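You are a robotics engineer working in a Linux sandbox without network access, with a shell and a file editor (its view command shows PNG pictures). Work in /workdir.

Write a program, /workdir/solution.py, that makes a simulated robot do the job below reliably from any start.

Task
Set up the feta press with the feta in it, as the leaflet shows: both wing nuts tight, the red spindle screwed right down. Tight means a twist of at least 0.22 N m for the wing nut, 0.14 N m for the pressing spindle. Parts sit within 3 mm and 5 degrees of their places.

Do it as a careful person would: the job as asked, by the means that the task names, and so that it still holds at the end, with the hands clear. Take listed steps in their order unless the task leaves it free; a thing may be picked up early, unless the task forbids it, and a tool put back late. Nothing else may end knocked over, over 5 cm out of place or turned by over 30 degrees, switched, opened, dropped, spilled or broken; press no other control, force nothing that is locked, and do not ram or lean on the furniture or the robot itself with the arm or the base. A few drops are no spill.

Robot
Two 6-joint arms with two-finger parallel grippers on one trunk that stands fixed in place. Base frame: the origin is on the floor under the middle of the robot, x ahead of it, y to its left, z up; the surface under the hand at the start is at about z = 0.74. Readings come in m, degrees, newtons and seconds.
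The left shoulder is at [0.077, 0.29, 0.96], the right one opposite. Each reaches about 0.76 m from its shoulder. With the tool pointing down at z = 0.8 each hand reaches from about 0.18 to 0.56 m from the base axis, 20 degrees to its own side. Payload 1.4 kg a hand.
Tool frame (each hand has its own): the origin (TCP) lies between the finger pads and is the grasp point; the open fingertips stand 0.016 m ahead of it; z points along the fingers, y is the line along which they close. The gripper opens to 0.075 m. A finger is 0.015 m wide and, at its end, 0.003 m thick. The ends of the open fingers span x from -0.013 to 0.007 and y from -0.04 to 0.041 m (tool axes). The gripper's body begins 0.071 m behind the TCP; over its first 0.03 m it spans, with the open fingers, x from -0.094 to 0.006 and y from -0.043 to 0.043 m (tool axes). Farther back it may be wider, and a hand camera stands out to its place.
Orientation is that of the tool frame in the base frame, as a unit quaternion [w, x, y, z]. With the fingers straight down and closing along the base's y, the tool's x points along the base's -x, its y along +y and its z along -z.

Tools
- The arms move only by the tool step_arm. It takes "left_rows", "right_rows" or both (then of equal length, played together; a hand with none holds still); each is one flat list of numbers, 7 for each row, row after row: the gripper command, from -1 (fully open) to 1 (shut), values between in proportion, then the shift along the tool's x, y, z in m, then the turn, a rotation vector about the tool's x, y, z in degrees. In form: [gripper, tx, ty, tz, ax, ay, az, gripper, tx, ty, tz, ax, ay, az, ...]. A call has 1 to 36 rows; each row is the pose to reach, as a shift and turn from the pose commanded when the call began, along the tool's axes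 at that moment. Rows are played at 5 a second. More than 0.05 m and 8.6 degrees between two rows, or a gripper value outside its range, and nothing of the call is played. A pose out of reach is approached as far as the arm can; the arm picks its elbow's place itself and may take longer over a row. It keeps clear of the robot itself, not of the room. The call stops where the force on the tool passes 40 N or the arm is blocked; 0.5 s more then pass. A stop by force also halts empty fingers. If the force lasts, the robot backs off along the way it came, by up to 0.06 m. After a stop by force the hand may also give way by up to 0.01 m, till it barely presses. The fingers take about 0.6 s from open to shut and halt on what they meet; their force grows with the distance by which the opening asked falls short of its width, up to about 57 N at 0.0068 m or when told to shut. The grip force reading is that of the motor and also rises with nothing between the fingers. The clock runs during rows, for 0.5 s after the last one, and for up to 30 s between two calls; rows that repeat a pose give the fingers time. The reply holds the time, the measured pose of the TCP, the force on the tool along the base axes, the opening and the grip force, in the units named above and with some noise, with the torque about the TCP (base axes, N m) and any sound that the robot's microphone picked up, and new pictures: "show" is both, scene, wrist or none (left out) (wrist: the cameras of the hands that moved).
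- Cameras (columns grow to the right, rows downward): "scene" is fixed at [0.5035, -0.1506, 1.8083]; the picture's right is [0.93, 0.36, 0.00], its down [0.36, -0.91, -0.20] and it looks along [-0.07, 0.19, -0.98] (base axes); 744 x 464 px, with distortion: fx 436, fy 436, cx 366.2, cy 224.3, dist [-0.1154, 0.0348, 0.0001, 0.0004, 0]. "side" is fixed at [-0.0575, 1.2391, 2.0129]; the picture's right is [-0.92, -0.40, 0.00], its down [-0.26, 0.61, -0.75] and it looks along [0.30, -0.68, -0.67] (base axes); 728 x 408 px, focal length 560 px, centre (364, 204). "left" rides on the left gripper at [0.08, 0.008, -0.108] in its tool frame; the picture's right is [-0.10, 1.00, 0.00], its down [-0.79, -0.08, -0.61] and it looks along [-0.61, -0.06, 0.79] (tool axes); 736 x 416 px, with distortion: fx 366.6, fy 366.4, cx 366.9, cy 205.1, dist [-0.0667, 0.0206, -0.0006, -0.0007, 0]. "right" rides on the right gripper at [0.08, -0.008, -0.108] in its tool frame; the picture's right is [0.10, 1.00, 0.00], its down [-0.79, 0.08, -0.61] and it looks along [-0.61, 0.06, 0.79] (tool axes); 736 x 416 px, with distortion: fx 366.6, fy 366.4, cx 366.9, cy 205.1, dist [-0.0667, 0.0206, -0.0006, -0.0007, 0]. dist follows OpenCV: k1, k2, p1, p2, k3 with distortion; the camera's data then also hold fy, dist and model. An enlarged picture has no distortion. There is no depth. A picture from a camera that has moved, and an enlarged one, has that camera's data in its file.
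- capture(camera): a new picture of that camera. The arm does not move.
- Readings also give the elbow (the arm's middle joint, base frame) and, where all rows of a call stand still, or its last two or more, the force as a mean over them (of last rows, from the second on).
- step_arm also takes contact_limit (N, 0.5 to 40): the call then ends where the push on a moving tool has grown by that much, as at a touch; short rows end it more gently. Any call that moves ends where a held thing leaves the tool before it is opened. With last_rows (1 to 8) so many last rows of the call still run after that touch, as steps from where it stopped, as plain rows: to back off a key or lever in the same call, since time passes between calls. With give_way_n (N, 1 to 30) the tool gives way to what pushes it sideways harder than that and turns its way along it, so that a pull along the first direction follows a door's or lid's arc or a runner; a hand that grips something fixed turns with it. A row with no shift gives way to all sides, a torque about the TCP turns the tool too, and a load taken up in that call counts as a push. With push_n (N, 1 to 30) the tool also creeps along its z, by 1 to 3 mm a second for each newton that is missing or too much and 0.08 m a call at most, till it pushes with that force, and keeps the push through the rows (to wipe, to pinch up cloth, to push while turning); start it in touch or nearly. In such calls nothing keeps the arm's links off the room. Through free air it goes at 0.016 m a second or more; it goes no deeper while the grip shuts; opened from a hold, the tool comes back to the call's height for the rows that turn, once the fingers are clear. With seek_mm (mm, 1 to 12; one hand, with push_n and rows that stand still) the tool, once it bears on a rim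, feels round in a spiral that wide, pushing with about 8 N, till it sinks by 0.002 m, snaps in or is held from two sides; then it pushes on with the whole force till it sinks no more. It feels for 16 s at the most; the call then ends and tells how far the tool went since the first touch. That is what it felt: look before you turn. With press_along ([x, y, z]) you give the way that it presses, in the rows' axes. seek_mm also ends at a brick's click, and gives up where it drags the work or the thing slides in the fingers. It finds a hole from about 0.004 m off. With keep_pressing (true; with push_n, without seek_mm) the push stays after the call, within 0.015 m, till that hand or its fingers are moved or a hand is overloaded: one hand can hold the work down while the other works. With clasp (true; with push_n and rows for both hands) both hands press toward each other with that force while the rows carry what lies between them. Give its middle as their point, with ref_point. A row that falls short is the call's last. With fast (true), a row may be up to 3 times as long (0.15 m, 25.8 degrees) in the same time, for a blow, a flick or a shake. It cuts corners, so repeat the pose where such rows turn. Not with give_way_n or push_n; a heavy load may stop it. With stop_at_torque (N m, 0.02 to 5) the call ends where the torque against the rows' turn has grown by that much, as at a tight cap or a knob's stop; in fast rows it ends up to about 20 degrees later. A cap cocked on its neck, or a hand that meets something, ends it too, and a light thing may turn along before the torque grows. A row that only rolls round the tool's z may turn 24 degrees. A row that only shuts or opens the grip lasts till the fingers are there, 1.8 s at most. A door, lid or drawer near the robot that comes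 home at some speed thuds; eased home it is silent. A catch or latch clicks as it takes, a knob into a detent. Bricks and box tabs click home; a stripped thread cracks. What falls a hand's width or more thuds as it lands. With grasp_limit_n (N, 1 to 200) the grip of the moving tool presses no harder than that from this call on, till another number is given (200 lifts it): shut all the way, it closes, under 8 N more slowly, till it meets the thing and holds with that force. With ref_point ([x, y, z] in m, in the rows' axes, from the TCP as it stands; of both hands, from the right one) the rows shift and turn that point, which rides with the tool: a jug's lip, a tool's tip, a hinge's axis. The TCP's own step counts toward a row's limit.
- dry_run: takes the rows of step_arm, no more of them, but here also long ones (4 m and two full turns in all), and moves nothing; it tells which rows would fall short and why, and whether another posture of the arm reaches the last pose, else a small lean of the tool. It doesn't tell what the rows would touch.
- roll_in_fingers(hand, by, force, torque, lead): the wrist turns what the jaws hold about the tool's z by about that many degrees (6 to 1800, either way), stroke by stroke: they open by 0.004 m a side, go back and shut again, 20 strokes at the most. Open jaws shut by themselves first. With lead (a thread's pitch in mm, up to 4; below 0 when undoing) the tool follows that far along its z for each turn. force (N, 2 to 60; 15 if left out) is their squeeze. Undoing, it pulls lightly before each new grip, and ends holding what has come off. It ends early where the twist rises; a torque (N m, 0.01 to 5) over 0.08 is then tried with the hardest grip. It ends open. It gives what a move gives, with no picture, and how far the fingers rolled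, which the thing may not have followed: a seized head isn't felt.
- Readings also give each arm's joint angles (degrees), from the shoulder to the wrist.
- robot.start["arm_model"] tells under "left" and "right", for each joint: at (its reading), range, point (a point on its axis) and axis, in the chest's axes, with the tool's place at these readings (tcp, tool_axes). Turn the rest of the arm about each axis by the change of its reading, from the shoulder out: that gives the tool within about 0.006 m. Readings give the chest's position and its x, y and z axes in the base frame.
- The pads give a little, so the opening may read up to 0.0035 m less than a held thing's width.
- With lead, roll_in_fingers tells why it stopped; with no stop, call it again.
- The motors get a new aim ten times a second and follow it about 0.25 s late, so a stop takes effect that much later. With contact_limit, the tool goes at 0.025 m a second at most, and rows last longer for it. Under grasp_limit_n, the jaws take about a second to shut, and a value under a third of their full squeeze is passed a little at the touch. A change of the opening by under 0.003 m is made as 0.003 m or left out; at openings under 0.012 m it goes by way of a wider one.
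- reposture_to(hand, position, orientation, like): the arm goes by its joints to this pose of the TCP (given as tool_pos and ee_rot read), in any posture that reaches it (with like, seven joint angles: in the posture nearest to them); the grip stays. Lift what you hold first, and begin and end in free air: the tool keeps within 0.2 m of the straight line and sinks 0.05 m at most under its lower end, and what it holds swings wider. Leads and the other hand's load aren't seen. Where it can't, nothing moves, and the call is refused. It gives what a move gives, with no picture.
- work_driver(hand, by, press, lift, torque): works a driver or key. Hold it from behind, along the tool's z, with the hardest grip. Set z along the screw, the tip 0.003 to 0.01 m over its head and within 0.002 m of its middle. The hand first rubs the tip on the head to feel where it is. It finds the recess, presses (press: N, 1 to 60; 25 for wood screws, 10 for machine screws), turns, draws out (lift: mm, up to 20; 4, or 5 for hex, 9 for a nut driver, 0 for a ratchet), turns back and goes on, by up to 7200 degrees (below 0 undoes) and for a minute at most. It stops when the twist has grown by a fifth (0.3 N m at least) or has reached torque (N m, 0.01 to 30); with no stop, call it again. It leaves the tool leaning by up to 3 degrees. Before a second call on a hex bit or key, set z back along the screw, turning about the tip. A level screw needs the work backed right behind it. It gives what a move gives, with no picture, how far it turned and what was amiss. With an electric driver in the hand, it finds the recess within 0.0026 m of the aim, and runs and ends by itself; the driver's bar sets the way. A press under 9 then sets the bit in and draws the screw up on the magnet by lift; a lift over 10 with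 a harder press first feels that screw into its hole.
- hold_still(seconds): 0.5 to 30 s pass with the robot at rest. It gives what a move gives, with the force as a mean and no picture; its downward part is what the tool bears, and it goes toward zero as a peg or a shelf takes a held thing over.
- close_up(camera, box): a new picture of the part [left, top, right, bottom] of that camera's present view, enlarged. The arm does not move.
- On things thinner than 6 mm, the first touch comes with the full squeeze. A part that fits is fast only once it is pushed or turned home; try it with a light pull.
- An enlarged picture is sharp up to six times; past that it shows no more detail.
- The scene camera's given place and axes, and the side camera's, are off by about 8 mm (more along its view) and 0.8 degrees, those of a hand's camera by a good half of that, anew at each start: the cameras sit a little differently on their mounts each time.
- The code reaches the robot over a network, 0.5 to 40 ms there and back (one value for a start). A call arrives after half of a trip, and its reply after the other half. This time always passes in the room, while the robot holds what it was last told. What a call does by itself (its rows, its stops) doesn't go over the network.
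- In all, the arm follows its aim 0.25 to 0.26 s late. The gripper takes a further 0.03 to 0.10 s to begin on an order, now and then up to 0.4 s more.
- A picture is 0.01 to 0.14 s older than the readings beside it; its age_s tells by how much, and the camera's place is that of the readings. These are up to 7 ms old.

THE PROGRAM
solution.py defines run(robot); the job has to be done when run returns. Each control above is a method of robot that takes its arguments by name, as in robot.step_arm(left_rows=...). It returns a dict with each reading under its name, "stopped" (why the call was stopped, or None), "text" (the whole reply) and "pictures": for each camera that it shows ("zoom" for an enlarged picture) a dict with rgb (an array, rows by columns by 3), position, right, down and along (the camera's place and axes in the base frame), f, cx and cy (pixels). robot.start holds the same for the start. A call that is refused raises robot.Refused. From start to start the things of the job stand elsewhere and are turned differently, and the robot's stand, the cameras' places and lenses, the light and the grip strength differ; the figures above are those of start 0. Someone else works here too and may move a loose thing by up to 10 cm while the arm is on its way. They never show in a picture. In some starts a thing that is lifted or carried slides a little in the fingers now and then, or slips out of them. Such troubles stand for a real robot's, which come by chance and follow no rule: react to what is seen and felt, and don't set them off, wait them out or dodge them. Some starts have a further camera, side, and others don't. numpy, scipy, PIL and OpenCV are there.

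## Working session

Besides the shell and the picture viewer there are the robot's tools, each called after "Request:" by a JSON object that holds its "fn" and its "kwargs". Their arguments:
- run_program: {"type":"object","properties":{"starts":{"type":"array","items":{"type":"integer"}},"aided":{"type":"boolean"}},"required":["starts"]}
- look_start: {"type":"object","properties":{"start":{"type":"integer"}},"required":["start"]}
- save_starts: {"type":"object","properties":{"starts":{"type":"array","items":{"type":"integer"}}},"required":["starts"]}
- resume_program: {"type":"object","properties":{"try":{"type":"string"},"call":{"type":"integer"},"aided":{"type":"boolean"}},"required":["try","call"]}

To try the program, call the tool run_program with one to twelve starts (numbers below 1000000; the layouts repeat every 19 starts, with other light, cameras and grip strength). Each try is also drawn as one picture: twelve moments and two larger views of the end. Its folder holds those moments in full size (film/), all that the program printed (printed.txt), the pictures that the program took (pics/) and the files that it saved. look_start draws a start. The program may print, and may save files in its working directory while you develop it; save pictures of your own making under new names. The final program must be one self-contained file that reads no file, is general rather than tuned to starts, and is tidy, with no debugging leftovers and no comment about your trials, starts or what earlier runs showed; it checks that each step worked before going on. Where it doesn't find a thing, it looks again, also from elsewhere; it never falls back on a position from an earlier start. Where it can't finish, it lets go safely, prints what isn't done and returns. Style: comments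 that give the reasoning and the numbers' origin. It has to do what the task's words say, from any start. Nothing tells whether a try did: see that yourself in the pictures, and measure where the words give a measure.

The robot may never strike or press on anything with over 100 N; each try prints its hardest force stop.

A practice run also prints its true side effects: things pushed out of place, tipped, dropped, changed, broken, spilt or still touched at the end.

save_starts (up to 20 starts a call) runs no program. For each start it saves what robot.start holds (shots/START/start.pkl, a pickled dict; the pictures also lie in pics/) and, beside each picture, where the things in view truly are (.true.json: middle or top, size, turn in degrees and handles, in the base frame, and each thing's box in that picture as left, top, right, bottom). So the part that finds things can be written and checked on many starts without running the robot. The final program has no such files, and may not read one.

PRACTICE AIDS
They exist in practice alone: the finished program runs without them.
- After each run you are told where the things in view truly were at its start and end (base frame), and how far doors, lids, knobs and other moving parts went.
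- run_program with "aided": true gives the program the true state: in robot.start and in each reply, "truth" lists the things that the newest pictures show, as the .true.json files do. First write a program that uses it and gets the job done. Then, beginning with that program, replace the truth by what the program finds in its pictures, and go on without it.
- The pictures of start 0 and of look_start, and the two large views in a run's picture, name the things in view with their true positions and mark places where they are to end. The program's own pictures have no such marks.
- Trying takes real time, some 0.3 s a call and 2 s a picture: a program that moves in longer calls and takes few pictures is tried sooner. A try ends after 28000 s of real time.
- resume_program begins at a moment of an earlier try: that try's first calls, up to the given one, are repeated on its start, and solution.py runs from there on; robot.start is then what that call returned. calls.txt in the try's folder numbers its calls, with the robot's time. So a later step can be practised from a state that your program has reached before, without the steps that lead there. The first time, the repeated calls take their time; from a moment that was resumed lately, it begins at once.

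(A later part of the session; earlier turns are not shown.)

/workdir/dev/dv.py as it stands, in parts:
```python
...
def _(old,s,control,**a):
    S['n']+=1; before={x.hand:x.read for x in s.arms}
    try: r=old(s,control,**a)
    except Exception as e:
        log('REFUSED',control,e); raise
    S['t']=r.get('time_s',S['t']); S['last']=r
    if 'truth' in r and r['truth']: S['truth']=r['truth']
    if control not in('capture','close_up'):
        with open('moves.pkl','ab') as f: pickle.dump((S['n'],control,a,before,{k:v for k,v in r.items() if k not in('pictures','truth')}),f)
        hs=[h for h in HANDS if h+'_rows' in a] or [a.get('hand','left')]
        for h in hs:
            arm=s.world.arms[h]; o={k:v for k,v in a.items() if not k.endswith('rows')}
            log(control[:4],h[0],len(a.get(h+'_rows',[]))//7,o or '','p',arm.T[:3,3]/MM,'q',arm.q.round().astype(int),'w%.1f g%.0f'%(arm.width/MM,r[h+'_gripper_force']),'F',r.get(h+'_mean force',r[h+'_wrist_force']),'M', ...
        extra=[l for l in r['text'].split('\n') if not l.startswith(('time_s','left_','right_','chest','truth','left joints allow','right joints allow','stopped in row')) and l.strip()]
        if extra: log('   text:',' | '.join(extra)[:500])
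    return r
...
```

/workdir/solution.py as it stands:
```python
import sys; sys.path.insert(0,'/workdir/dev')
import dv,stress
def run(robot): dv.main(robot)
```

Request:
{"fn": "run_program", "kwargs": {"starts": [173,174,175,176,177,178,179,180,181,182], "aided": true}}

```text
start 173: the program ran to its end; ended at 1551 s after 979 calls; force stops 0; side effects: none; picture: runs/046_start173/film.png
truly, at the start (base frame, m): press base middle [0.417, 0.095, 0.807], turned 14.0 degrees; drip tray middle [0.536, 0.306, 0.761], turned -89.0 degrees; drain plate middle [0.414, 0.303, 0.766], turned -89.0 degrees; cheese mould middle [0.275, 0.266, 0.779], turned 76.0 degrees; feta block middle [0.426, -0.098, 0.772], turned -89.0 degrees; pressing plate middle [0.268, -0.068, 0.767], turned 6.0 degrees; cross bar middle [0.511, -0.147, 0.769], turned -89.0 degrees; spacer tube middle [0.371, 0.433, 0.795], turned -89.0 degrees; spacer tube middle [0.471, 0.434, 0.795], turned -89.0 degrees; wing nut middle [0.352, -0.219, 0.763], turned -89.0 degrees; wing nut middle [0.296, -0.24, 0.76], turned 168.0 degrees; pressing spindle middle [0.407, -0.258, 0.773], turned 141.0 degrees; green prep board middle [0.391, -0.148, 0.757], turned -89.0 degrees; white prep board middle [0.423, 0.339, 0.753], turned -89.0 degrees
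truly, at the end (base frame, m): press base middle [0.339, 0.071, 0.807], turned -1.0 degrees; drip tray middle [0.339, 0.072, 0.773], turned 179.0 degrees; drain plate middle [0.339, 0.07, 0.782], turned 179.0 degrees; cheese mould middle [0.34, 0.07, 0.801], turned -1.0 degrees; feta block middle [0.338, 0.07, 0.794], turned 179.0 degrees; pressing plate middle [0.34, 0.07, 0.829], turned -1.0 degrees; cross bar middle [0.339, 0.071, 0.857], turned 179.0 degrees; spacer tube middle [0.427, 0.069, 0.807], turned -114.0 degrees; spacer tube middle [0.251, 0.073, 0.807], turned -155.0 degrees; wing nut middle [0.427, 0.07, 0.875], turned -42.0 degrees; wing nut middle [0.251, 0.073, 0.875], turned -148.0 degrees; pressing spindle middle [0.339, 0.071, 0.876], turned 90.0 degrees
A hitch: the tray has slipped.
A hitch: the tray has slipped.
A hitch: the tray lies otherwise than planned.
The tray is in its place.
The drain is in its place.
The mould is in its place.
The feta is in its place.
drop plate
A hitch: the plate was let go.
A hitch: the plate isn't where it was.
A hitch: the plate isn't where it was.
A hitch: the plate isn't where it was.
A hitch: the plate isn't where it was.
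A hitch: the plate isn't where it was.
The plate is in its place.
drop tube
A hitch: the tube was let go.
The tube is in its place.
The tube is in its place.
The bar is in its place.
The nut is screwed down.
The nut is screwed down.
drop spindle
A hitch: the spindle was let go.
A hitch: the arm was stopped on its way.
The spindle is screwed down.
DONE real 3275 cpu 287 rss 311 ['62:tray has slipped', '89:tray has slipped', '106:tray lies otherwise than planned', '260:plate was let go', "269:plate isn't where it was", "274:plate isn't where it was", "281:plate isn't where it was", "286:plate isn't where it was", "292:plate isn't where it was", '344:tube was let go', '803:spindle was let go', '837:arm was stopped on its way']

start 174: the program ran to its end; ended at 1497 s after 999 calls; force stops 0; side effects: none; picture: runs/046_start174/film.png
truly, at the start (base frame, m): press base middle [0.449, 0.161, 0.807], turned 47.0 degrees; drip tray middle [0.581, 0.439, 0.761], turned -87.0 degrees; drain plate middle [0.459, 0.434, 0.766], turned -87.0 degrees; cheese mould middle [0.338, 0.4, 0.779], turned 49.0 degrees; feta block middle [0.45, -0.046, 0.772], turned -165.0 degrees; pressing plate middle [0.298, -0.089, 0.767], turned -105.0 degrees; cross bar middle [0.565, -0.126, 0.769], turned -84.0 degrees; spacer tube middle [0.413, 0.562, 0.795], turned -87.0 degrees; spacer tube middle [0.513, 0.566, 0.795], turned -87.0 degrees; wing nut middle [0.42, -0.195, 0.76], turned -154.0 degrees; wing nut middle [0.328, -0.179, 0.76], turned 18.0 degrees; pressing spindle middle [0.492, -0.204, 0.783], turned -84.0 degrees; green prep board middle [0.445, -0.139, 0.757], turned -84.0 degrees; white prep board middle [0.467, 0.469, 0.753], turned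 -87.0 degrees; feta press leaflet middle [0.752, 0.103, 0.873], turned -88.0 degrees
truly, at the end (base frame, m): press base middle [0.427, 0.151, 0.807], turned 52.0 degrees; drip tray middle [0.427, 0.15, 0.773], turned -128.0 degrees; drain plate middle [0.427, 0.15, 0.782], turned -127.0 degrees; cheese mould middle [0.427, 0.15, 0.801], turned 52.0 degrees; feta block middle [0.426, 0.149, 0.794], turned -128.0 degrees; pressing plate middle [0.427, 0.15, 0.829], turned -128.0 degrees; cross bar middle [0.427, 0.151, 0.857], turned -128.0 degrees; spacer tube middle [0.374, 0.081, 0.807], turned -41.0 degrees; spacer tube middle [0.481, 0.22, 0.807], turned 84.0 degrees; wing nut middle [0.373, 0.081, 0.875], turned 176.0 degrees; wing nut middle [0.481, 0.221, 0.875], turned 26.0 degrees; pressing spindle middle [0.427, 0.151, 0.876], turned 11.0 degrees; white prep board middle [0.467, 0.469, 0.753], turned -87.0 degrees
The tray is in its place.
The drain is in its place.
drop mould
A hitch: the mould was let go.
The mould is in its place.
The feta is in its place.
The plate is in its place.
The tube is in its place.
The tube is in its place.
The bar is in its place.
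A hitch: the nut lies otherwise than planned.
drop nut
A hitch: the nut was let go.
drop nut
A hitch: the nut was let go.
The nut is screwed down.
A hitch: the nut lies otherwise than planned.
The nut is screwed down.
The spindle is screwed down.
DONE real 3107 cpu 225 rss 270 ['123:mould was let go', '364:nut lies otherwise than planned', '412:nut was let go', '471:nut was let go', '704:nut lies otherwise than planned']

start 175: the program ran to its end; ended at 1524 s after 983 calls; force stops 0; side effects: none; picture: runs/046_start175/film.png
truly, at the start (base frame, m): press base middle [0.495, 0.131, 0.807], turned 162.0 degrees; drip tray middle [0.578, 0.359, 0.761], turned -93.0 degrees; drain plate middle [0.456, 0.365, 0.766], turned -93.0 degrees; cheese mould middle [0.336, 0.437, 0.779], turned -138.0 degrees; feta block middle [0.509, -0.097, 0.772], turned -94.0 degrees; pressing plate middle [0.41, -0.077, 0.767], turned -36.0 degrees; cross bar middle [0.59, -0.153, 0.769], turned -94.0 degrees; spacer tube middle [0.423, 0.497, 0.795], turned -93.0 degrees; spacer tube middle [0.523, 0.492, 0.795], turned -93.0 degrees; wing nut middle [0.422, -0.244, 0.76], turned -158.0 degrees; wing nut middle [0.356, -0.208, 0.763], turned -94.0 degrees; pressing spindle middle [0.461, -0.184, 0.773], turned 166.0 degrees; white prep board middle [0.468, 0.4, 0.753], turned -93.0 degrees; red lead middle [0.606, -0.41, 0.743]; green prep board middle [0.471, -0.145, 0.757], turned -94.0 degrees; blue lead middle [0.606, -0.56, 0.743]
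truly, at the end (base frame, m): press base middle [0.385, 0.19, 0.807], turned 176.0 degrees; drip tray middle [0.384, 0.19, 0.773], turned 176.0 degrees; drain plate middle [0.384, 0.19, 0.782], turned 176.0 degrees; cheese mould middle [0.383, 0.19, 0.801], turned 176.0 degrees; feta block middle [0.382, 0.191, 0.794], turned -4.0 degrees; pressing plate middle [0.383, 0.19, 0.829], turned -4.0 degrees; cross bar middle [0.385, 0.19, 0.857], turned 176.0 degrees; spacer tube middle [0.472, 0.184, 0.807], turned -38.0 degrees; spacer tube middle [0.297, 0.196, 0.807], turned 64.0 degrees; wing nut middle [0.297, 0.196, 0.875], turned -166.0 degrees; wing nut middle [0.473, 0.184, 0.875], turned 60.0 degrees; pressing spindle middle [0.385, 0.19, 0.876], turned 148.0 degrees
The tray is in its place.
The drain is in its place.
The mould is in its place.
The feta is in its place.
drop plate
A hitch: the plate was let go.
The plate is in its place.
drop tube
A hitch: the tube was let go.
A hitch: the tube lies otherwise than planned.
The tube is in its place.
The tube is in its place.
The bar is in its place.
drop nut
A hitch: the nut was let go.
A hitch: the nut lies otherwise than planned.
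The nut is screwed down.
The nut is screwed down.
The spindle is screwed down.
DONE real 3155 cpu 218 rss 276 ['229:plate was let go', '301:tube was let go', '321:tube lies otherwise than planned', '465:nut was let go', '487:nut lies otherwise than planned']

start 176: the program ran to its end; ended at 1516 s after 971 calls; force stops 0; side effects: none; picture: runs/046_start176/film.png
truly, at the start (base frame, m): press base middle [0.426, 0.118, 0.807], turned 19.0 degrees; drip tray middle [0.519, 0.356, 0.761], turned -92.0 degrees; drain plate middle [0.397, 0.36, 0.766], turned -92.0 degrees; cheese mould middle [0.272, 0.354, 0.779], turned 162.0 degrees; feta block middle [0.446, -0.085, 0.772], turned 99.0 degrees; pressing plate middle [0.327, -0.036, 0.765], turned -18.0 degrees; cross bar middle [0.544, -0.184, 0.769], turned -94.0 degrees; spacer tube middle [0.361, 0.492, 0.795], turned -92.0 degrees; spacer tube middle [0.461, 0.488, 0.795], turned -92.0 degrees; wing nut middle [0.38, -0.244, 0.763], turned -94.0 degrees; wing nut middle [0.29, -0.236, 0.76], turned 161.0 degrees; pressing spindle middle [0.46, -0.249, 0.783], turned -94.0 degrees; white prep board middle [0.408, 0.395, 0.753], turned -92.0 degrees; green prep board middle [0.424, -0.177, 0.757], turned -94.0 degrees; feta press leaflet middle [0.712, 0.226, 0.873], turned -86.0 degrees
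truly, at the end (base frame, m): press base middle [0.366, 0.107, 0.807], turned 10.0 degrees; drip tray middle [0.366, 0.107, 0.773], turned -170.0 degrees; drain plate middle [0.366, 0.107, 0.782], turned -170.0 degrees; cheese mould middle [0.366, 0.106, 0.801], turned -170.0 degrees; feta block middle [0.366, 0.106, 0.794], turned 11.0 degrees; pressing plate middle [0.366, 0.105, 0.829], turned 10.0 degrees; cross bar middle [0.366, 0.107, 0.857], turned -170.0 degrees; spacer tube middle [0.28, 0.091, 0.807], turned -85.0 degrees; spacer tube middle [0.453, 0.123, 0.807], turned 14.0 degrees; wing nut middle [0.279, 0.092, 0.875], turned 92.0 degrees; wing nut middle [0.453, 0.122, 0.875], turned 43.0 degrees; pressing spindle middle [0.366, 0.107, 0.876], turned 120.0 degrees; white prep board middle [0.408, 0.395, 0.753], turned -92.0 degrees
The tray is in its place.
drop drain
A hitch: the drain was let go.
The drain is in its place.
The mould is in its place.
The feta is in its place.
The plate is in its place.
The tube is in its place.
The tube is in its place.
The bar is in its place.
A hitch: the nut has slipped.
A hitch: the nut lies otherwise than planned.
A hitch: the nut can't be brought to its place from where it seems to be.
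A hitch: the nut lies otherwise than planned.
drop nut
A hitch: the nut was let go.
The nut is screwed down.
The nut is screwed down.
drop spindle
A hitch: the spindle was let go.
The spindle is screwed down.
DONE real 3122 cpu 253 rss 283 ['103:drain was let go', '368:nut has slipped', '386:nut lies otherwise than planned', "415:nut can't be brought to its place from whe", '439:nut lies otherwise than planned', '490:nut was let go', '807:spindle was let go']

start 177: the program ran to its end; ended at 731 s after 338 calls; force stops 0; side effects: none; picture: runs/046_start177/film.png
truly, at the start (base frame, m): press base middle [0.555, 0.138, 0.807], turned -179.0 degrees; drip tray middle [0.644, 0.363, 0.761], turned -90.0 degrees; drain plate middle [0.515, 0.304, 0.766], turned -96.0 degrees; cheese mould middle [0.379, 0.426, 0.779], turned 104.0 degrees; feta block middle [0.538, -0.104, 0.772], turned -89.0 degrees; pressing plate middle [0.399, -0.047, 0.767], turned -65.0 degrees; cross bar middle [0.624, -0.153, 0.769], turned -89.0 degrees; spacer tube middle [0.482, 0.493, 0.795], turned -90.0 degrees; spacer tube middle [0.582, 0.493, 0.795], turned -90.0 degrees; wing nut middle [0.452, -0.169, 0.76], turned 138.0 degrees; wing nut middle [0.435, -0.249, 0.76], turned -88.0 degrees; pressing spindle middle [0.545, -0.224, 0.783], turned -89.0 degrees; green prep board middle [0.504, -0.155, 0.757], turned -89.0 degrees; white prep board middle [0.532, 0.398, 0.753], turned -90.0 degrees; red lead middle [0.656, -0.41, 0.743]
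truly, at the end (base frame, m): press base middle [0.389, 0.156, 0.807], turned -179.0 degrees; drip tray middle [0.388, 0.156, 0.773], turned -179.0 degrees; drain plate middle [0.388, 0.157, 0.782], turned -179.0 degrees; cheese mould middle [0.388, 0.157, 0.801], turned 1.0 degrees; feta block middle [0.388, 0.156, 0.794], turned 1.0 degrees; pressing plate middle [0.396, -0.003, 0.761], turned -176.0 degrees; cross bar middle [0.624, -0.153, 0.769], turned -89.0 degrees; spacer tube middle [0.482, 0.493, 0.795], turned -90.0 degrees; spacer tube middle [0.582, 0.493, 0.795], turned -90.0 degrees; wing nut middle [0.45, -0.167, 0.76], turned 138.0 degrees; wing nut middle [0.435, -0.247, 0.76], turned -88.0 degrees; pressing spindle middle [0.545, -0.224, 0.783], turned -89.0 degrees
The tray is in its place.
The drain is in its place.
The mould is in its place.
The feta is in its place.
drop plate
A hitch: the plate was let go.
A hitch: the plate can't be brought to its place from where it seems to be.
A hitch: the plate can't be brought to its place from where it seems to be.
A hitch: the plate can't be brought to its place from where it seems to be.
A hitch: the plate can't be brought to its place from where it seems to be.
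A hitch: the plate can't be brought to its place from where it seems to be.
A hitch: the plate can't be brought to its place from where it seems to be.
A hitch: the plate can't be brought to its place from where it seems to be.
A hitch: the plate can't be brought to its place from where it seems to be.
A hitch: the plate can't be brought to its place from where it seems to be.
A hitch: the plate can't be brought to its place from where it seems to be.
GAVE UP ('plate', 0) the plate can't be brought to its place from where it seems to be
real 1517 cpu 334 rss 217 ['264:plate was let go', "274:plate can't be brought to its place from w", "281:plate can't be brought to its place from w", "288:plate can't be brought to its place from w", "295:plate can't be brought to its place from w", "302:plate can't be brought to its place from w", "309:plate can't be brought to its place from w", "316:plate can't be brought to its place from w", "323:plate can't be brought to its place from w", "330:plate can't be brought to its place from w"]

start 178: the program ran to its end; ended at 1648 s after 1040 calls; force stops 0; side effects: none; picture: runs/046_start178/film.png
truly, at the start (base frame, m): press base middle [0.525, 0.189, 0.807], turned -165.0 degrees; drip tray middle [0.63, 0.483, 0.761], turned 0.0 degrees; drain plate middle [0.471, 0.406, 0.766], turned -90.0 degrees; cheese mould middle [0.351, 0.519, 0.779], turned 60.0 degrees; feta block middle [0.528, -0.019, 0.772], turned -86.0 degrees; pressing plate middle [0.325, -0.217, 0.763], turned 98.0 degrees; cross bar middle [0.616, -0.063, 0.769], turned -86.0 degrees; spacer tube middle [0.431, 0.537, 0.795], turned -90.0 degrees; spacer tube middle [0.531, 0.536, 0.795], turned -90.0 degrees; wing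 nut middle [0.459, -0.072, 0.76], turned -70.0 degrees; wing nut middle [0.391, -0.148, 0.763], turned -86.0 degrees; pressing spindle middle [0.553, -0.111, 0.773], turned 94.0 degrees; white prep board middle [0.481, 0.441, 0.753], turned -90.0 degrees; red lead middle [0.656, -0.36, 0.743]; blue lead middle [0.656, -0.51, 0.743]; green prep board middle [0.496, -0.071, 0.757], turned -86.0 degrees
truly, at the end (base frame, m): press base middle [0.401, 0.182, 0.807], turned 174.0 degrees; drip tray middle [0.4, 0.181, 0.773], turned -6.0 degrees; drain plate middle [0.4, 0.182, 0.782], turned 174.0 degrees; cheese mould middle [0.401, 0.181, 0.801], turned -6.0 degrees; feta block middle [0.401, 0.182, 0.794], turned -5.0 degrees; pressing plate middle [0.4, 0.182, 0.829], turned 174.0 degrees; cross bar middle [0.4, 0.182, 0.857], turned -6.0 degrees; spacer tube middle [0.489, 0.173, 0.807], turned -94.0 degrees; spacer tube middle [0.314, 0.19, 0.807], turned 82.0 degrees; wing nut middle [0.488, 0.173, 0.875], turned -4.0 degrees; wing nut middle [0.313, 0.191, 0.875], turned 147.0 degrees; pressing spindle middle [0.4, 0.182, 0.876], turned 132.0 degrees
The tray is in its place.
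The drain is in its place.
The mould is in its place.
drop feta
A hitch: the feta was let go.
The feta is in its place.
The plate is in its place.
The tube is in its place.
The tube is in its place.
The bar is in its place.
A hitch: the nut lies otherwise than planned.
drop nut
A hitch: the nut was let go.
drop nut
A hitch: the nut was let go.
A hitch: the nut can't be brought to its place from where it seems to be.
A hitch: the nut lies otherwise than planned.
The nut is screwed down.
The nut is screwed down.
The spindle is screwed down.
DONE real 3278 cpu 293 rss 259 ['217:feta was let go', '404:nut lies otherwise than planned', '450:nut was let go', '474:nut was let go', "490:nut can't be brought to its place from whe", '505:nut lies otherwise than planned']

start 179: the program ran to its end; ended at 3336 s after 2559 calls; force stops 0; side effects: none; picture: runs/046_start179/film.png
truly, at the start (base frame, m): press base middle [0.385, 0.229, 0.807], turned -154.0 degrees; drip tray middle [0.508, 0.477, 0.761], turned -90.0 degrees; drain plate middle [0.386, 0.478, 0.766], turned -90.0 degrees; cheese mould middle [0.27, 0.422, 0.779], turned -105.0 degrees; feta block middle [0.45, 0.04, 0.772], turned 146.0 degrees; pressing plate middle [0.329, 0.044, 0.767], turned 105.0 degrees; cross bar middle [0.551, -0.053, 0.769], turned -92.0 degrees; spacer tube middle [0.347, 0.608, 0.795], turned -90.0 degrees; spacer tube middle [0.447, 0.608, 0.795], turned -90.0 degrees; wing nut middle [0.371, -0.045, 0.76], turned 23.0 degrees; wing nut middle [0.334, -0.145, 0.76], turned -159.0 degrees; pressing spindle middle [0.482, -0.148, 0.773], turned 96.0 degrees; green prep board middle [0.431, -0.049, 0.757], turned -92.0 degrees; white prep board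 middle [0.397, 0.513, 0.753], turned -90.0 degrees; feta press leaflet middle [0.726, 0.214, 0.873], turned -93.0 degrees
truly, at the end (base frame, m): press base middle [0.385, 0.231, 0.807], turned -155.0 degrees; drip tray middle [0.384, 0.232, 0.773], turned -155.0 degrees; drain plate middle [0.382, 0.232, 0.782], turned -155.0 degrees; cheese mould middle [0.381, 0.233, 0.801], turned -155.0 degrees; feta block middle [0.379, 0.234, 0.794], turned -155.0 degrees; pressing plate middle [0.38, 0.233, 0.829], turned 25.0 degrees; cross bar middle [0.385, 0.231, 0.857], turned 25.0 degrees; spacer tube middle [0.466, 0.268, 0.807], turned -31.0 degrees; spacer tube middle [0.306, 0.194, 0.807], turned -6.0 degrees; wing nut middle [0.465, 0.269, 0.875], turned -62.0 degrees; wing nut middle [0.306, 0.194, 0.875], turned -166.0 degrees; pressing spindle middle [0.421, -0.065, 0.783], turned 124.0 degrees; white prep board middle [0.397, 0.513, 0.753], turned -90.0 degrees
The tray is in its place.
The drain is in its place.
The mould is in its place.
The feta is in its place.
The plate is in its place.
The tube is in its place.
The tube is in its place.
drop bar
A hitch: the bar was let go.
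The bar is in its place.
A hitch: the nut lies otherwise than planned.
drop nut
A hitch: the nut was let go.
drop nut
A hitch: the nut was let go.
A hitch: the fingers missed the nut.
The nut is screwed down.
A hitch: the nut lies otherwise than planned.
The nut is screwed down.
A hitch: the spindle doesn't find its thread.
A hitch: the spindle doesn't find its thread.
A hitch: the spindle doesn't find its thread.
A hitch: the spindle doesn't find its thread.
A hitch: the spindle doesn't find its thread.
A hitch: the spindle doesn't find its thread.
A hitch: the spindle doesn't find its thread.
A hitch: the spindle doesn't find its thread.
A hitch: the spindle doesn't find its thread.
A hitch: the spindle doesn't find its thread.
A hitch: the spindle isn't in the fingers as it was.
GAVE UP ('spindle', 0) the spindle isn't in the fingers as it was
real 7320 cpu 558 rss 306 ['314:bar was let go', '349:nut lies otherwise than planned', '397:nut was let go', '432:nut was let go', '471:fingers missed nut', '755:nut lies otherwise than planned', "1148:spindle doesn't find its thread", "1300:spindle doesn't find its thread", "1484:spindle doesn't find its thread", "1630:spindle doesn't find its thread", "1772:spindle doesn't find its thread", "1872:spindle doesn't find its thread", "2007:spindle doesn't find its thread", "2151:spindle doesn't find its thread", "2274:spindle doesn't find its thread", "2433:spindle doesn't find its thread"]

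start 180: the program ran to its end; ended at 1613 s after 988 calls; force stops 0; side effects: none; picture: runs/046_start180/film.png
truly, at the start (base frame, m): press base middle [0.536, 0.152, 0.807], turned 9.0 degrees; drip tray middle [0.657, 0.479, 0.761], turned 125.0 degrees; drain plate middle [0.494, 0.395, 0.766], turned -90.0 degrees; cheese mould middle [0.372, 0.355, 0.779], turned -22.0 degrees; feta block middle [0.459, -0.05, 0.772], turned -134.0 degrees; pressing plate middle [0.374, -0.216, 0.767], turned 79.0 degrees; cross bar middle [0.619, -0.104, 0.769], turned -90.0 degrees; spacer tube middle [0.454, 0.525, 0.795], turned -90.0 degrees; spacer tube middle [0.554, 0.524, 0.795], turned -90.0 degrees; wing nut middle [0.459, -0.173, 0.763], turned -90.0 degrees; wing nut middle [0.36, -0.108, 0.76], turned 148.0 degrees; pressing spindle middle [0.533, -0.207, 0.773], turned -113.0 degrees; green prep board middle [0.499, -0.103, 0.757], turned -90.0 degrees; white prep board middle [0.504, 0.43, 0.753], turned -90.0 degrees
truly, at the end (base frame, m): press base middle [0.394, 0.178, 0.807], turned -5.0 degrees; drip tray middle [0.394, 0.178, 0.773], turned 175.0 degrees; drain plate middle [0.394, 0.178, 0.782], turned 175.0 degrees; cheese mould middle [0.395, 0.177, 0.801], turned -5.0 degrees; feta block middle [0.394, 0.179, 0.794], turned -5.0 degrees; pressing plate middle [0.394, 0.177, 0.829], turned 175.0 degrees; cross bar middle [0.393, 0.178, 0.857], turned -5.0 degrees; spacer tube middle [0.306, 0.186, 0.807], turned -10.0 degrees; spacer tube middle [0.482, 0.17, 0.807], turned 63.0 degrees; wing nut middle [0.306, 0.186, 0.875], turned -17.0 degrees; wing nut middle [0.482, 0.17, 0.875], turned -120.0 degrees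; pressing spindle middle [0.393, 0.178, 0.876], turned 104.0 degrees
The tray is in its place.
drop drain
A hitch: the drain was let go.
The drain is in its place.
The mould is in its place.
The feta is in its place.
The plate is in its place.
drop tube
A hitch: the tube was let go.
The tube is in its place.
The tube is in its place.
The bar is in its place.
A hitch: the nut lies otherwise than planned.
The nut is screwed down.
The nut is screwed down.
drop spindle
A hitch: the spindle was let go.
A hitch: the spindle lies otherwise than planned.
The spindle is screwed down.
DONE real 3273 cpu 276 rss 277 ['128:drain was let go', '321:tube was let go', '473:nut lies otherwise than planned', '839:spindle was let go', '854:spindle lies otherwise than planned']

start 181: the program ran to its end; ended at 2557 s after 1460 calls; force stops 0; side effects: fp spindle on the floor; picture: runs/046_start181/film.png
truly, at the start (base frame, m): press base middle [0.499, 0.029, 0.807], turned -7.0 degrees; drip tray middle [0.566, 0.244, 0.761], turned -100.0 degrees; drain plate middle [0.445, 0.265, 0.766], turned -100.0 degrees; cheese mould middle [0.319, 0.203, 0.779], turned -84.0 degrees; feta block middle [0.495, -0.195, 0.772], turned -81.0 degrees; pressing plate middle [0.37, -0.187, 0.767], turned -50.0 degrees; cross bar middle [0.587, -0.231, 0.769], turned -81.0 degrees; spacer tube middle [0.428, 0.399, 0.795], turned -100.0 degrees; spacer tube middle [0.526, 0.383, 0.795], turned -100.0 degrees; wing nut middle [0.422, -0.353, 0.76], turned 121.0 degrees; wing nut middle [0.397, -0.305, 0.76], turned 14.0 degrees; pressing spindle middle [0.49, -0.314, 0.773], turned 7.0 degrees; green prep board middle [0.468, -0.25, 0.757], turned -81.0 degrees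; white prep board middle [0.461, 0.298, 0.753], turned -100.0 degrees
truly, at the end (base frame, m): press base middle [0.357, 0.082, 0.807], turned 1.0 degrees; drip tray middle [0.357, 0.082, 0.773], turned -178.0 degrees; drain plate middle [0.357, 0.081, 0.782], turned 1.0 degrees; cheese mould middle [0.358, 0.082, 0.801], turned 1.0 degrees; feta block middle [0.357, 0.081, 0.794], turned 2.0 degrees; pressing plate middle [0.358, 0.081, 0.829], turned 1.0 degrees; cross bar middle [0.357, 0.082, 0.857], turned 1.0 degrees; spacer tube middle [0.27, 0.08, 0.807], turned 7.0 degrees; spacer tube middle [0.445, 0.085, 0.807], turned -133.0 degrees; wing nut middle [0.445, 0.085, 0.875], turned -159.0 degrees; wing nut middle [0.269, 0.08, 0.875], turned -55.0 degrees; pressing spindle middle [0.151, -0.465, 0.015], turned 96.0 degrees
A hitch: the tray has slipped.
The tray is in its place.
The drain is in its place.
The mould is in its place.
The feta is in its place.
drop plate
A hitch: the plate was let go.
The plate is in its place.
A hitch: the tube has slipped.
The tube is in its place.
The tube is in its place.
The bar is in its place.
drop nut
A hitch: the nut was let go.
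A hitch: the nut can't be brought to its place from where it seems to be.
A hitch: the nut can't be brought to its place from where it seems to be.
The nut is screwed down.
A hitch: the nut lies otherwise than planned.
The nut is screwed down.
A hitch: no grip on the spindle would do.
drop spindle
A hitch: the spindle was let go.
A hitch: the spindle isn't to be found.
A hitch: the spindle isn't to be found.
A hitch: the spindle isn't to be found.
A hitch: the spindle isn't to be found.
A hitch: the spindle isn't to be found.
A hitch: the spindle isn't where it was.
A hitch: the spindle isn't where it was.
A hitch: the spindle isn't to be found.
A hitch: the spindle isn't to be found.
GAVE UP ('spindle', 0) the spindle isn't to be found
real 4719 cpu 579 rss 850 ['68:tray has slipped', '230:plate was let go', '297:tube has slipped', '479:nut was let go', "488:nut can't be brought to its place from whe", "505:nut can't be brought to its place from whe", '676:nut lies otherwise than planned', '1008:no grip on spindle would do', '1050:spindle was let go', "1111:spindle isn't to be found", "1165:spindle isn't to be found", "1219:spindle isn't to be found", "1273:spindle isn't to be found", "1327:spindle isn't to be found", "1344:spindle isn't where it was", "1361:spindle isn't where it was", "1410:spindle isn't to be found"]

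start 182: the program ran to its end; ended at 1696 s after 1043 calls; force stops 0; side effects: none; picture: runs/046_start182/film.png
truly, at the start (base frame, m): press base middle [0.439, 0.016, 0.807], turned -1.0 degrees; drip tray middle [0.588, 0.275, 0.761], turned -86.0 degrees; drain plate middle [0.466, 0.267, 0.766], turned -86.0 degrees; cheese mould middle [0.351, 0.296, 0.779], turned 65.0 degrees; feta block middle [0.501, -0.201, 0.772], turned -135.0 degrees; pressing plate middle [0.381, -0.162, 0.767], turned 120.0 degrees; cross bar middle [0.571, -0.278, 0.769], turned -102.0 degrees; spacer tube middle [0.417, 0.394, 0.795], turned -86.0 degrees; spacer tube middle [0.517, 0.401, 0.795], turned -86.0 degrees; wing nut middle [0.373, -0.313, 0.76], turned 52.0 degrees; wing nut middle [0.332, -0.3, 0.763], turned -102.0 degrees; pressing spindle middle [0.429, -0.328, 0.773], turned 144.0 degrees; green prep board middle [0.454, -0.254, 0.757], turned -102.0 degrees; white prep board middle [0.474, 0.302, 0.753], turned -86.0 degrees
truly, at the end (base frame, m): press base middle [0.356, 0.058, 0.807], turned 16.0 degrees; drip tray middle [0.356, 0.058, 0.773], turned 15.0 degrees; drain plate middle [0.356, 0.058, 0.782], turned 16.0 degrees; cheese mould middle [0.355, 0.057, 0.801], turned 16.0 degrees; feta block middle [0.356, 0.057, 0.794], turned -164.0 degrees; pressing plate middle [0.356, 0.057, 0.829], turned -164.0 degrees; cross bar middle [0.355, 0.058, 0.857], turned -164.0 degrees; spacer tube middle [0.441, 0.081, 0.807], turned -127.0 degrees; spacer tube middle [0.271, 0.034, 0.807], turned -160.0 degrees; wing nut middle [0.271, 0.034, 0.875], turned 125.0 degrees; wing nut middle [0.44, 0.081, 0.875], turned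 -97.0 degrees; pressing spindle middle [0.355, 0.058, 0.876], turned 136.0 degrees
The tray is in its place.
The drain is in its place.
The mould is in its place.
The feta is in its place.
drop plate
A hitch: the plate was let go.
The plate is in its place.
drop tube
A hitch: the tube was let go.
The tube is in its place.
The tube is in its place.
The bar is in its place.
drop nut
A hitch: the nut was let go.
A hitch: the nut lies otherwise than planned.
A hitch: the nut lies otherwise than planned.
The nut is screwed down.
A hitch: the nut lies otherwise than planned.
A hitch: the fingers met something on their way to the nut.
A hitch: the nut has slipped.
The nut is screwed down.
The spindle is screwed down.
DONE real 3417 cpu 306 rss 285 ['213:plate was let go', '284:tube was let go', '419:nut was let go', '435:nut lies otherwise than planned', '439:nut lies otherwise than planned', '662:nut lies otherwise than planned', '673:fingers met something on their way to nut', '726:nut has slipped']
```

```bash
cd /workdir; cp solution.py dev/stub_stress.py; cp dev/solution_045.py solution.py
L=runs/046_start179/log.txt; grep -nE ">> (centre_mould|start_thread|drag)|TROUBLE|TRU3|FORCED" $L | cut -c1-200 | sed -n 1,40p; n=$(grep -n ">> start_thread spindle" $L | head -1 | cut -d: -f1); tail -n +$n $L | grep -vE "see |route|steer miss|text:" | sed -E "s/the commanded pose.*//; s/stopped in row//; s/ +/ /g" | cut -c1-170 | sed -n 12,75p
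```

```text
412: 198  246.0 >> centre_mould
419: 200  250.0  TRU3 tra[0.4, 0.9, 33.0]+0 dra[0.9, -0.4, 42.0]+0 mou[2.7, -1.3, 61.0]+0 fet[4.0, -0.9, 54.0]+0 pla[2.7, -1.3, 89.0]+0
465: 226  276.7  TRU3 tra[0.4, 0.9, 33.0]+0 dra[0.9, -0.4, 42.0]+0 mou[0.0, 0.0, 61.0]+1 fet[1.8, -0.9, 54.0]+1 pla[0.5, -1.3, 89.0]+1
626: 314  388.5   FORCED DROP bar at [ 19.4 -56.6 167.8]
629: 314  388.5 TROUBLE the bar was let go
644: 319  395.7    TRU3 tra[0.4, 0.9, 33.0]+0 dra[0.9, -0.4, 42.0]+0 mou[0.0, 0.0, 61.0]+1 fet[1.8, -0.9, 54.0]+1 pla[0.5, -1.3, 89.0]+1 
707: 344  422.8 >> start_thread nut 
720: 349  443.2 TROUBLE the nut lies otherwise than planned
722: 349  443.2 >> start_thread nut 
799: 397  510.5   FORCED DROP nut at [  11.3 -115.3  102.4]
802: 397  510.5 TROUBLE the nut was let go
818: 411  520.6 >> start_thread nut 
852: 432  557.0   FORCED DROP nut at [ 41.6 -18.9 183. ]
855: 432  557.0 TROUBLE the nut was let go
869: 437  563.6    TRU3 tra[0.4, 0.9, 33.0]+0 dra[0.9, -0.4, 42.0]+0 mou[0.0, 0.0, 61.0]+1 fet[1.8, -0.9, 54.0]+1 pla[0.5, -1.3, 89.0]+1 bar[1.3, 0.5, 117.0]+0 
880: 440  572.4    TRU3 tra[0.4, 0.9, 33.0]+0 dra[0.9, -0.4, 42.0]+0 mou[0.0, 0.0, 61.0]+1 fet[1.8, -0.9, 54.0]+1 pla[0.5, -1.3, 89.0]+1 bar[1.3, 0.5, 117.0]+0 
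896: 455  590.3 >> start_thread nut 
921: 471  624.2 TROUBLE the fingers missed the nut
923: 471  624.2 >> start_thread nut 
1409: 751 1015.4 >> start_thread nut 
1420: 755 1031.7 TROUBLE the nut lies otherwise than planned
1422: 755 1031.7 >> start_thread nut 
1766: 936 1337.8 >> centre_mould
1775: 938 1340.2  TRU3 tra[0.0, 0.0, 33.0]+0 dra[0.9, -0.4, 42.0]+0 mou[0.0, 0.0, 61.0]+0 fet[1.8, -0.8, 54.0]+0 pla[0.5, -1.3, 89.0]+0 bar[0.0, 0.0, 117.0]+0 
1777: 938 1340.2 >> start_thread spindle 
2144:1148 1614.8 TROUBLE the spindle doesn't find its thread
2146:1148 1614.8 >> start_thread spindle 
2415:1300 1786.8 TROUBLE the spindle doesn't find its thread
2417:1300 1786.8 >> start_thread spindle 
2797:1484 2008.8 TROUBLE the spindle doesn't find its thread
2807:1490 2023.4 >> start_thread spindle 
3050:1630 2182.2 TROUBLE the spindle doesn't find its thread
3052:1630 2182.2 >> start_thread spindle 
3308:1772 2340.6 TROUBLE the spindle doesn't find its thread
3310:1772 2340.6 >> start_thread spindle 
3496:1872 2460.2 TROUBLE the spindle doesn't find its thread
3506:1878 2473.9 >> start_thread spindle 
3744:2007 2627.5 TROUBLE the spindle doesn't find its thread
3746:2007 2627.5 >> start_thread spindle 
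4000:2151 2812.5 TROUBLE the spindle doesn't find its thread
 951 1369.7 step r 2 {'contact_limit': 5} p [ 496.4 -155.5 784.3] q [19 51 77 39 -4 11] w60.5 g0 F [-1.9, 0.5, -1.2] M [0.01, 0.0, -0.01] 
 952 1370.6 step r 2 p [ 499.7 -154.5 781.1] q [19 51 77 38 -4 11] w60.5 g0 F [0.8, 0.1, 0.6] M [-0.03, 0.02, -0.01] 
 953 1371.6 step r 2 p [ 497.2 -155.7 779.4] q [19 51 77 38 -4 10] w60.5 g0 F [-0.8, -0.2, -0.2] M [0.01, -0.04, 0.02] 
 954 1372.5 step r 2 p [ 498.7 -154.7 781.8] q [19 51 77 38 -4 10] w60.5 g0 F [-0.9, -0.2, -0.7] M [-0.01, -0.03, 0.01] 
 955 1373.4 step r 2 p [ 497.9 -153.3 782.4] q [20 51 77 38 -4 11] w60.5 g0 F [1.6, 1.1, -1.2] M [-0.01, 0.0, -0.01] 
 956 1374.8 step r 1 {'grasp_limit_n': 60} p [ 497.1 -153.4 782.3] q [20 51 77 38 -4 11] w46.7 g56 F [0.69, 0.14, 0.2] M [-0.02, -0.03, -0.01] 
 957 1375.8 step r 2 p [ 496.1 -152.6 807.5] q [20 49 75 43 -4 11] w46.7 g56 F [0.9, -0.1, -0.9] M [-0.01, -0.05, 0.02] 
 958 1375.8 taken [-0.5 0.3 -0.3 0. -0.1 0.2]
 958 1375.8 leg spindle right grasp [-0.2 8.1 53.2] z [0.0, -0.97, 0.26] y [1.0, -0.0, -0.0] via [ 425.8 -102.2 773. ] cpu 11.0
 958 1375.8 >> hover right 
 959 1390.4 step r 14 p [448.4 -54.5 808.4] q [ 33 49 74 45 6 -33] w46.7 g56 F [-0.28, -0.36, -0.36] M [0.01, 0.01, 0.0] 
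 960 1390.4 aim [ 0. -1. 27.4 -0.3 -0.4 -0.1] stray 1.2 infingers [-0.3 -0.1 -0.5 -0.3 -0.2 -0.2]
 960 1390.4 >> set_down right 
 961 1391.7 step r 2 p [448.8 -54.4 786.2] q [ 33 51 75 42 7 -33] w46.7 g56 F [-2.5, -1.4, 0.0] M [0.01, 0.0, -0.01] 
 962 1392.6 step r 2 {'contact_limit': 3} p [449. -54.2 782. ] q [ 33 52 75 41 7 -33] w46.7 g56 F [0.0, 0.4, -0.3] M [-0.03, 0.01, -0.03] 
 962 1392.6 >> release right 
 963 1393.5 step r 1 p [449.3 -54. 782. ] q [ 33 52 75 41 7 -33] w53.7 g0 F [-1.14, -0.84, 0.32] M [0.0, 0.01, 0.01] 
 964 1394.5 step r 2 p [445.9 -63.8 817.7] q [ 32 47 76 46 7 -34] w53.7 g0 F [1.1, 0.6, 0.7] M [-0.01, -0.02, 0.01] 
 966 1394.5 leg spindle left grasp [ 0. 7.8 60.5] z [0.0, -0.87, -0.5] y [1.0, 0.0, 0.0] direct cpu 10.9
 966 1394.5 >> take left spindle 
 967 1412.8 step r 32 p [ 100.5 -567.7 998.7] q [-80 6 94 80 0 -1] w53.7 g0 F [-0.17, 0.26, -0.29] M [-0.02, 0.03, -0.01] 
 968 1420.6 step l 36 p [459.1 -31.5 850.6] q [-25 63 48 69 -31 -90] w59.7 g0 F [-1.0, 1.0, -0.4] M [0.03, 0.02, 0.03] 
 971 1421.7 step l 1 {'grasp_limit_n': 200} p [459.5 -31.4 850.5] q [-25 63 48 69 -31 -90] w59.7 g0 F [-0.98, 0.98, 0.05] M [0.03, 0.0, -0.04] 
 972 1422.8 step l 3 p [457.6 -38.3 808.1] q [-25 65 53 61 -31 -91] w59.7 g0 F [-0.6, -0.7, 1.1] M [0.0, 0.01, 0.01] 
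 973 1423.7 step l 2 p [456.7 -38.1 803. ] q [-26 66 54 60 -31 -91] w59.7 g0 F [1.0, 0.5, 0.2] M [0.0, 0.0, -0.02] 
 976 1425.0 step l 2 p [454.5 -41.4 799.3] q [-26 66 54 59 -30 -92] w59.7 g0 F [0.0, -0.2, 0.1] M [0.0, 0.04, 0.0] 
 977 1425.9 step l 2 p [454.8 -40.2 796.8] q [-26 66 55 59 -30 -92] w59.7 g0 F [-0.3, 0.4, 0.0] M [0.02, -0.01, 0.03] 
 978 1426.9 step l 2 p [456.3 -40. 797.7] q [-26 65 55 58 -30 -92] w59.7 g0 F [1.7, 0.3, -0.9] M [0.01, -0.02, 0.01] 
 979 1427.8 step l 2 p [457.5 -40.7 802.4] q [-26 65 54 59 -30 -92] w59.7 g0 F [-1.7, 1.0, 0.0] M [0.01, -0.03, 0.01] 
 980 1429.4 step l 2 {'contact_limit': 5} p [451.6 -49.8 783.7] q [-27 67 55 56 -30 -93] w59.7 g0 F [-0.1, 0.3, -0.3] M [0.0, 0.02, -0.04] 
 981 1430.4 step l 2 p [449.1 -48.3 779.8] q [-27 67 56 55 -30 -93] w59.7 g0 F [1.7, -1.3, 0.2] M [0.04, 0.05, -0.02] 
 982 1431.3 step l 2 p [451.2 -49.7 780.6] q [-27 67 56 55 -30 -93] w59.7 g0 F [1.6, -0.2, -0.1] M [0.02, 0.0, -0.02] 
 983 1432.8 step l 1 {'grasp_limit_n': 60} p [453.3 -50.8 782.9] q [-27 67 55 55 -30 -94] w46.7 g57 F [-1.42, 0.55, 0.04] M [0.01, -0.01, 0.01] 
 984 1433.7 step l 2 p [451.4 -49.9 804.7] q [-27 65 55 59 -30 -93] w46.7 g56 F [-0.2, -0.1, -1.2] M [0.03, -0.01, 0.03] 
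 986 1433.7 taken [ 1. 0.1 -1.3 -0.4 2.6 0.3]
 986 1433.7 leg spindle left grasp [ 0.4 8.9 60.3] z [-0.01, -0.89, -0.46] y [1.0, -0.0, -0.01] via [420.4 -45. 773. ] cpu 10.6
 986 1433.7 >> hover left 
 987 1446.1 step l 5 p [446.5 8.7 806. ] q [-21 58 68 56 -29 -87] w46.7 g56 F [1.84, -0.26, -1.12] M [0.02, -0.01, 0.02] 
 989 1446.1 aim [ 0.9 -1.2 24.5 -0.4 0.7 0.3] stray 1.5 infingers [ 0.9 0.1 -1.2 -0.7 2.8 0.2]
 989 1446.1 >> set_down left 
 990 1447.4 step l 2 p [446.3 10.3 790.5] q [-21 59 70 52 -29 -87] w46.7 g56 F [-1.8, 0.2, -0.1] M [-0.05, 0.0, 0.0] 
 991 1448.3 step l 2 p [445.5 9.4 785.7] q [-21 59 70 52 -29 -87] w46.7 g56 F [-1.1, -0.7, 0.3] M [-0.02, -0.01, -0.01] 
 992 1449.2 step l 2 {'contact_limit': 3} p [445.6 8.3 783.5] q [-22 60 69 52 -29 -87] w46.7 g56 F [0.2, 0.2, -0.3] M [0.02, 0.03, -0.02] 
 992 1449.2 >> release left 
 993 1450.2 step l 1 p [446. 8.3 783.6] q [-21 60 69 52 -29 -86] w53.7 g0 F [-1.63, 0.6, 0.28] M [0.0, 0.0, 0.03] 
 994 1451.1 step l 2 p [451.2 24.4 815.8] q [-19 57 67 58 -29 -84] w53.7 g0 F [0.6, 0.1, -0.9] M [0.02, -0.01, -0.02] 
 996 1451.1 leg spindle left grasp [ 0. 6.4 62.4] z [0.0, -0.71, -0.71] y [1.0, 0.0, 0.0] direct cpu 4.5
 996 1451.1 >> take left spindle 
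 997 1457.6 step l 6 p [461.2 33.9 847.4] q [-14 63 56 71 -43 -76] w53.7 g0 F [-2.28, 0.44, 0.29] M [0.03, 0.01, 0.01] 
1000 1458.8 step l 1 {'grasp_limit_n': 200} p [462.2 35.3 847.7] q [-14 63 56 71 -43 -76] w53.7 g0 F [-2.01, 0.04, 0.23] M [0.04, -0.01, -0.04] 
1001 1459.9 step l 3 p [451.6 27. 799.1] q [-15 68 59 63 -45 -76] w53.7 g0 F [1.7, -0.3, 0.7] M [0.0, -0.02, -0.03] 
1002 1460.8 step l 2 p [455.2 28.6 796.6] q [-15 69 58 64 -45 -76] w53.7 g0 F [1.9, -0.5, -0.8] M [0.0, -0.04, 0.01] 
1005 1462.1 step l 2 p [453.6 24.9 795.8] q [-16 69 58 64 -45 -77] w53.7 g0 F [1.6, 0.5, 0.3] M [0.01, 0.02, -0.01] 
1006 1463.7 step l 2 {'contact_limit': 5} p [447.4 12.7 781.1] q [-17 69 62 58 -45 -80] w53.7 g0 F [2.4, -0.7, -0.2] M [-0.04, 0.04, -0.02] 
1007 1464.6 step l 2 p [448.3 12.2 781. ] q [-17 69 61 58 -45 -79] w53.7 g0 F [-0.9, 0.5, -0.3] M [0.0, 0.01, -0.01] 
1008 1466.1 step l 1 {'grasp_limit_n': 60} p [449. 11.1 781.8] q [-17 69 61 57 -46 -80] w46.7 g56 F [0.69, 0.33, 0.75] M [0.04, -0.01, 0.0] 
1009 1467.0 step l 2 p [450.2 9.9 804.4] q [-17 67 60 61 -46 -79] w46.7 g57 F [0.2, 0.3, -1.8] M [0.03, -0.03, 0.01] 
1011 1467.0 taken [-0.6 0. 2.9 0.2 -0.3 0.3]
1011 1467.0 leg spindle left grasp [ 0. 8.4 64. ] z [0.0, -0.7, -0.71] y [1.0, 0.01, -0.0] direct cpu 3.9
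1011 1467.0 >> hover left 
1012 1476.7 step l 23 p [312. 216.1 958.2] q [-33 -3 116 66 42 -89] w46.7 g55 F [0.8, 0.5, -0.7] M [-0.03, 0.01, -0.02] 
1015 1476.7 aim [-62.5 -0.6 29.9 -0.3 1.2 -1.2] stray 62.6 infingers [-0.2 0.3 2.3 0.6 -0.2 1.1]
1016 1478.9 step l 5 p [371. 214.7 953.1] q [-27 7 108 59 43 -83] w46.7 g56 F [-0.78, 0.54, -0.79] M [-0.05, 0.01, 0.05] 
1019 1478.9 aim [-2.3 -2.2 24.5 -0.9 0.7 0.3] stray 3.2 infingers [0.7 0.6 1.1 0.3 1. 1.1]
```

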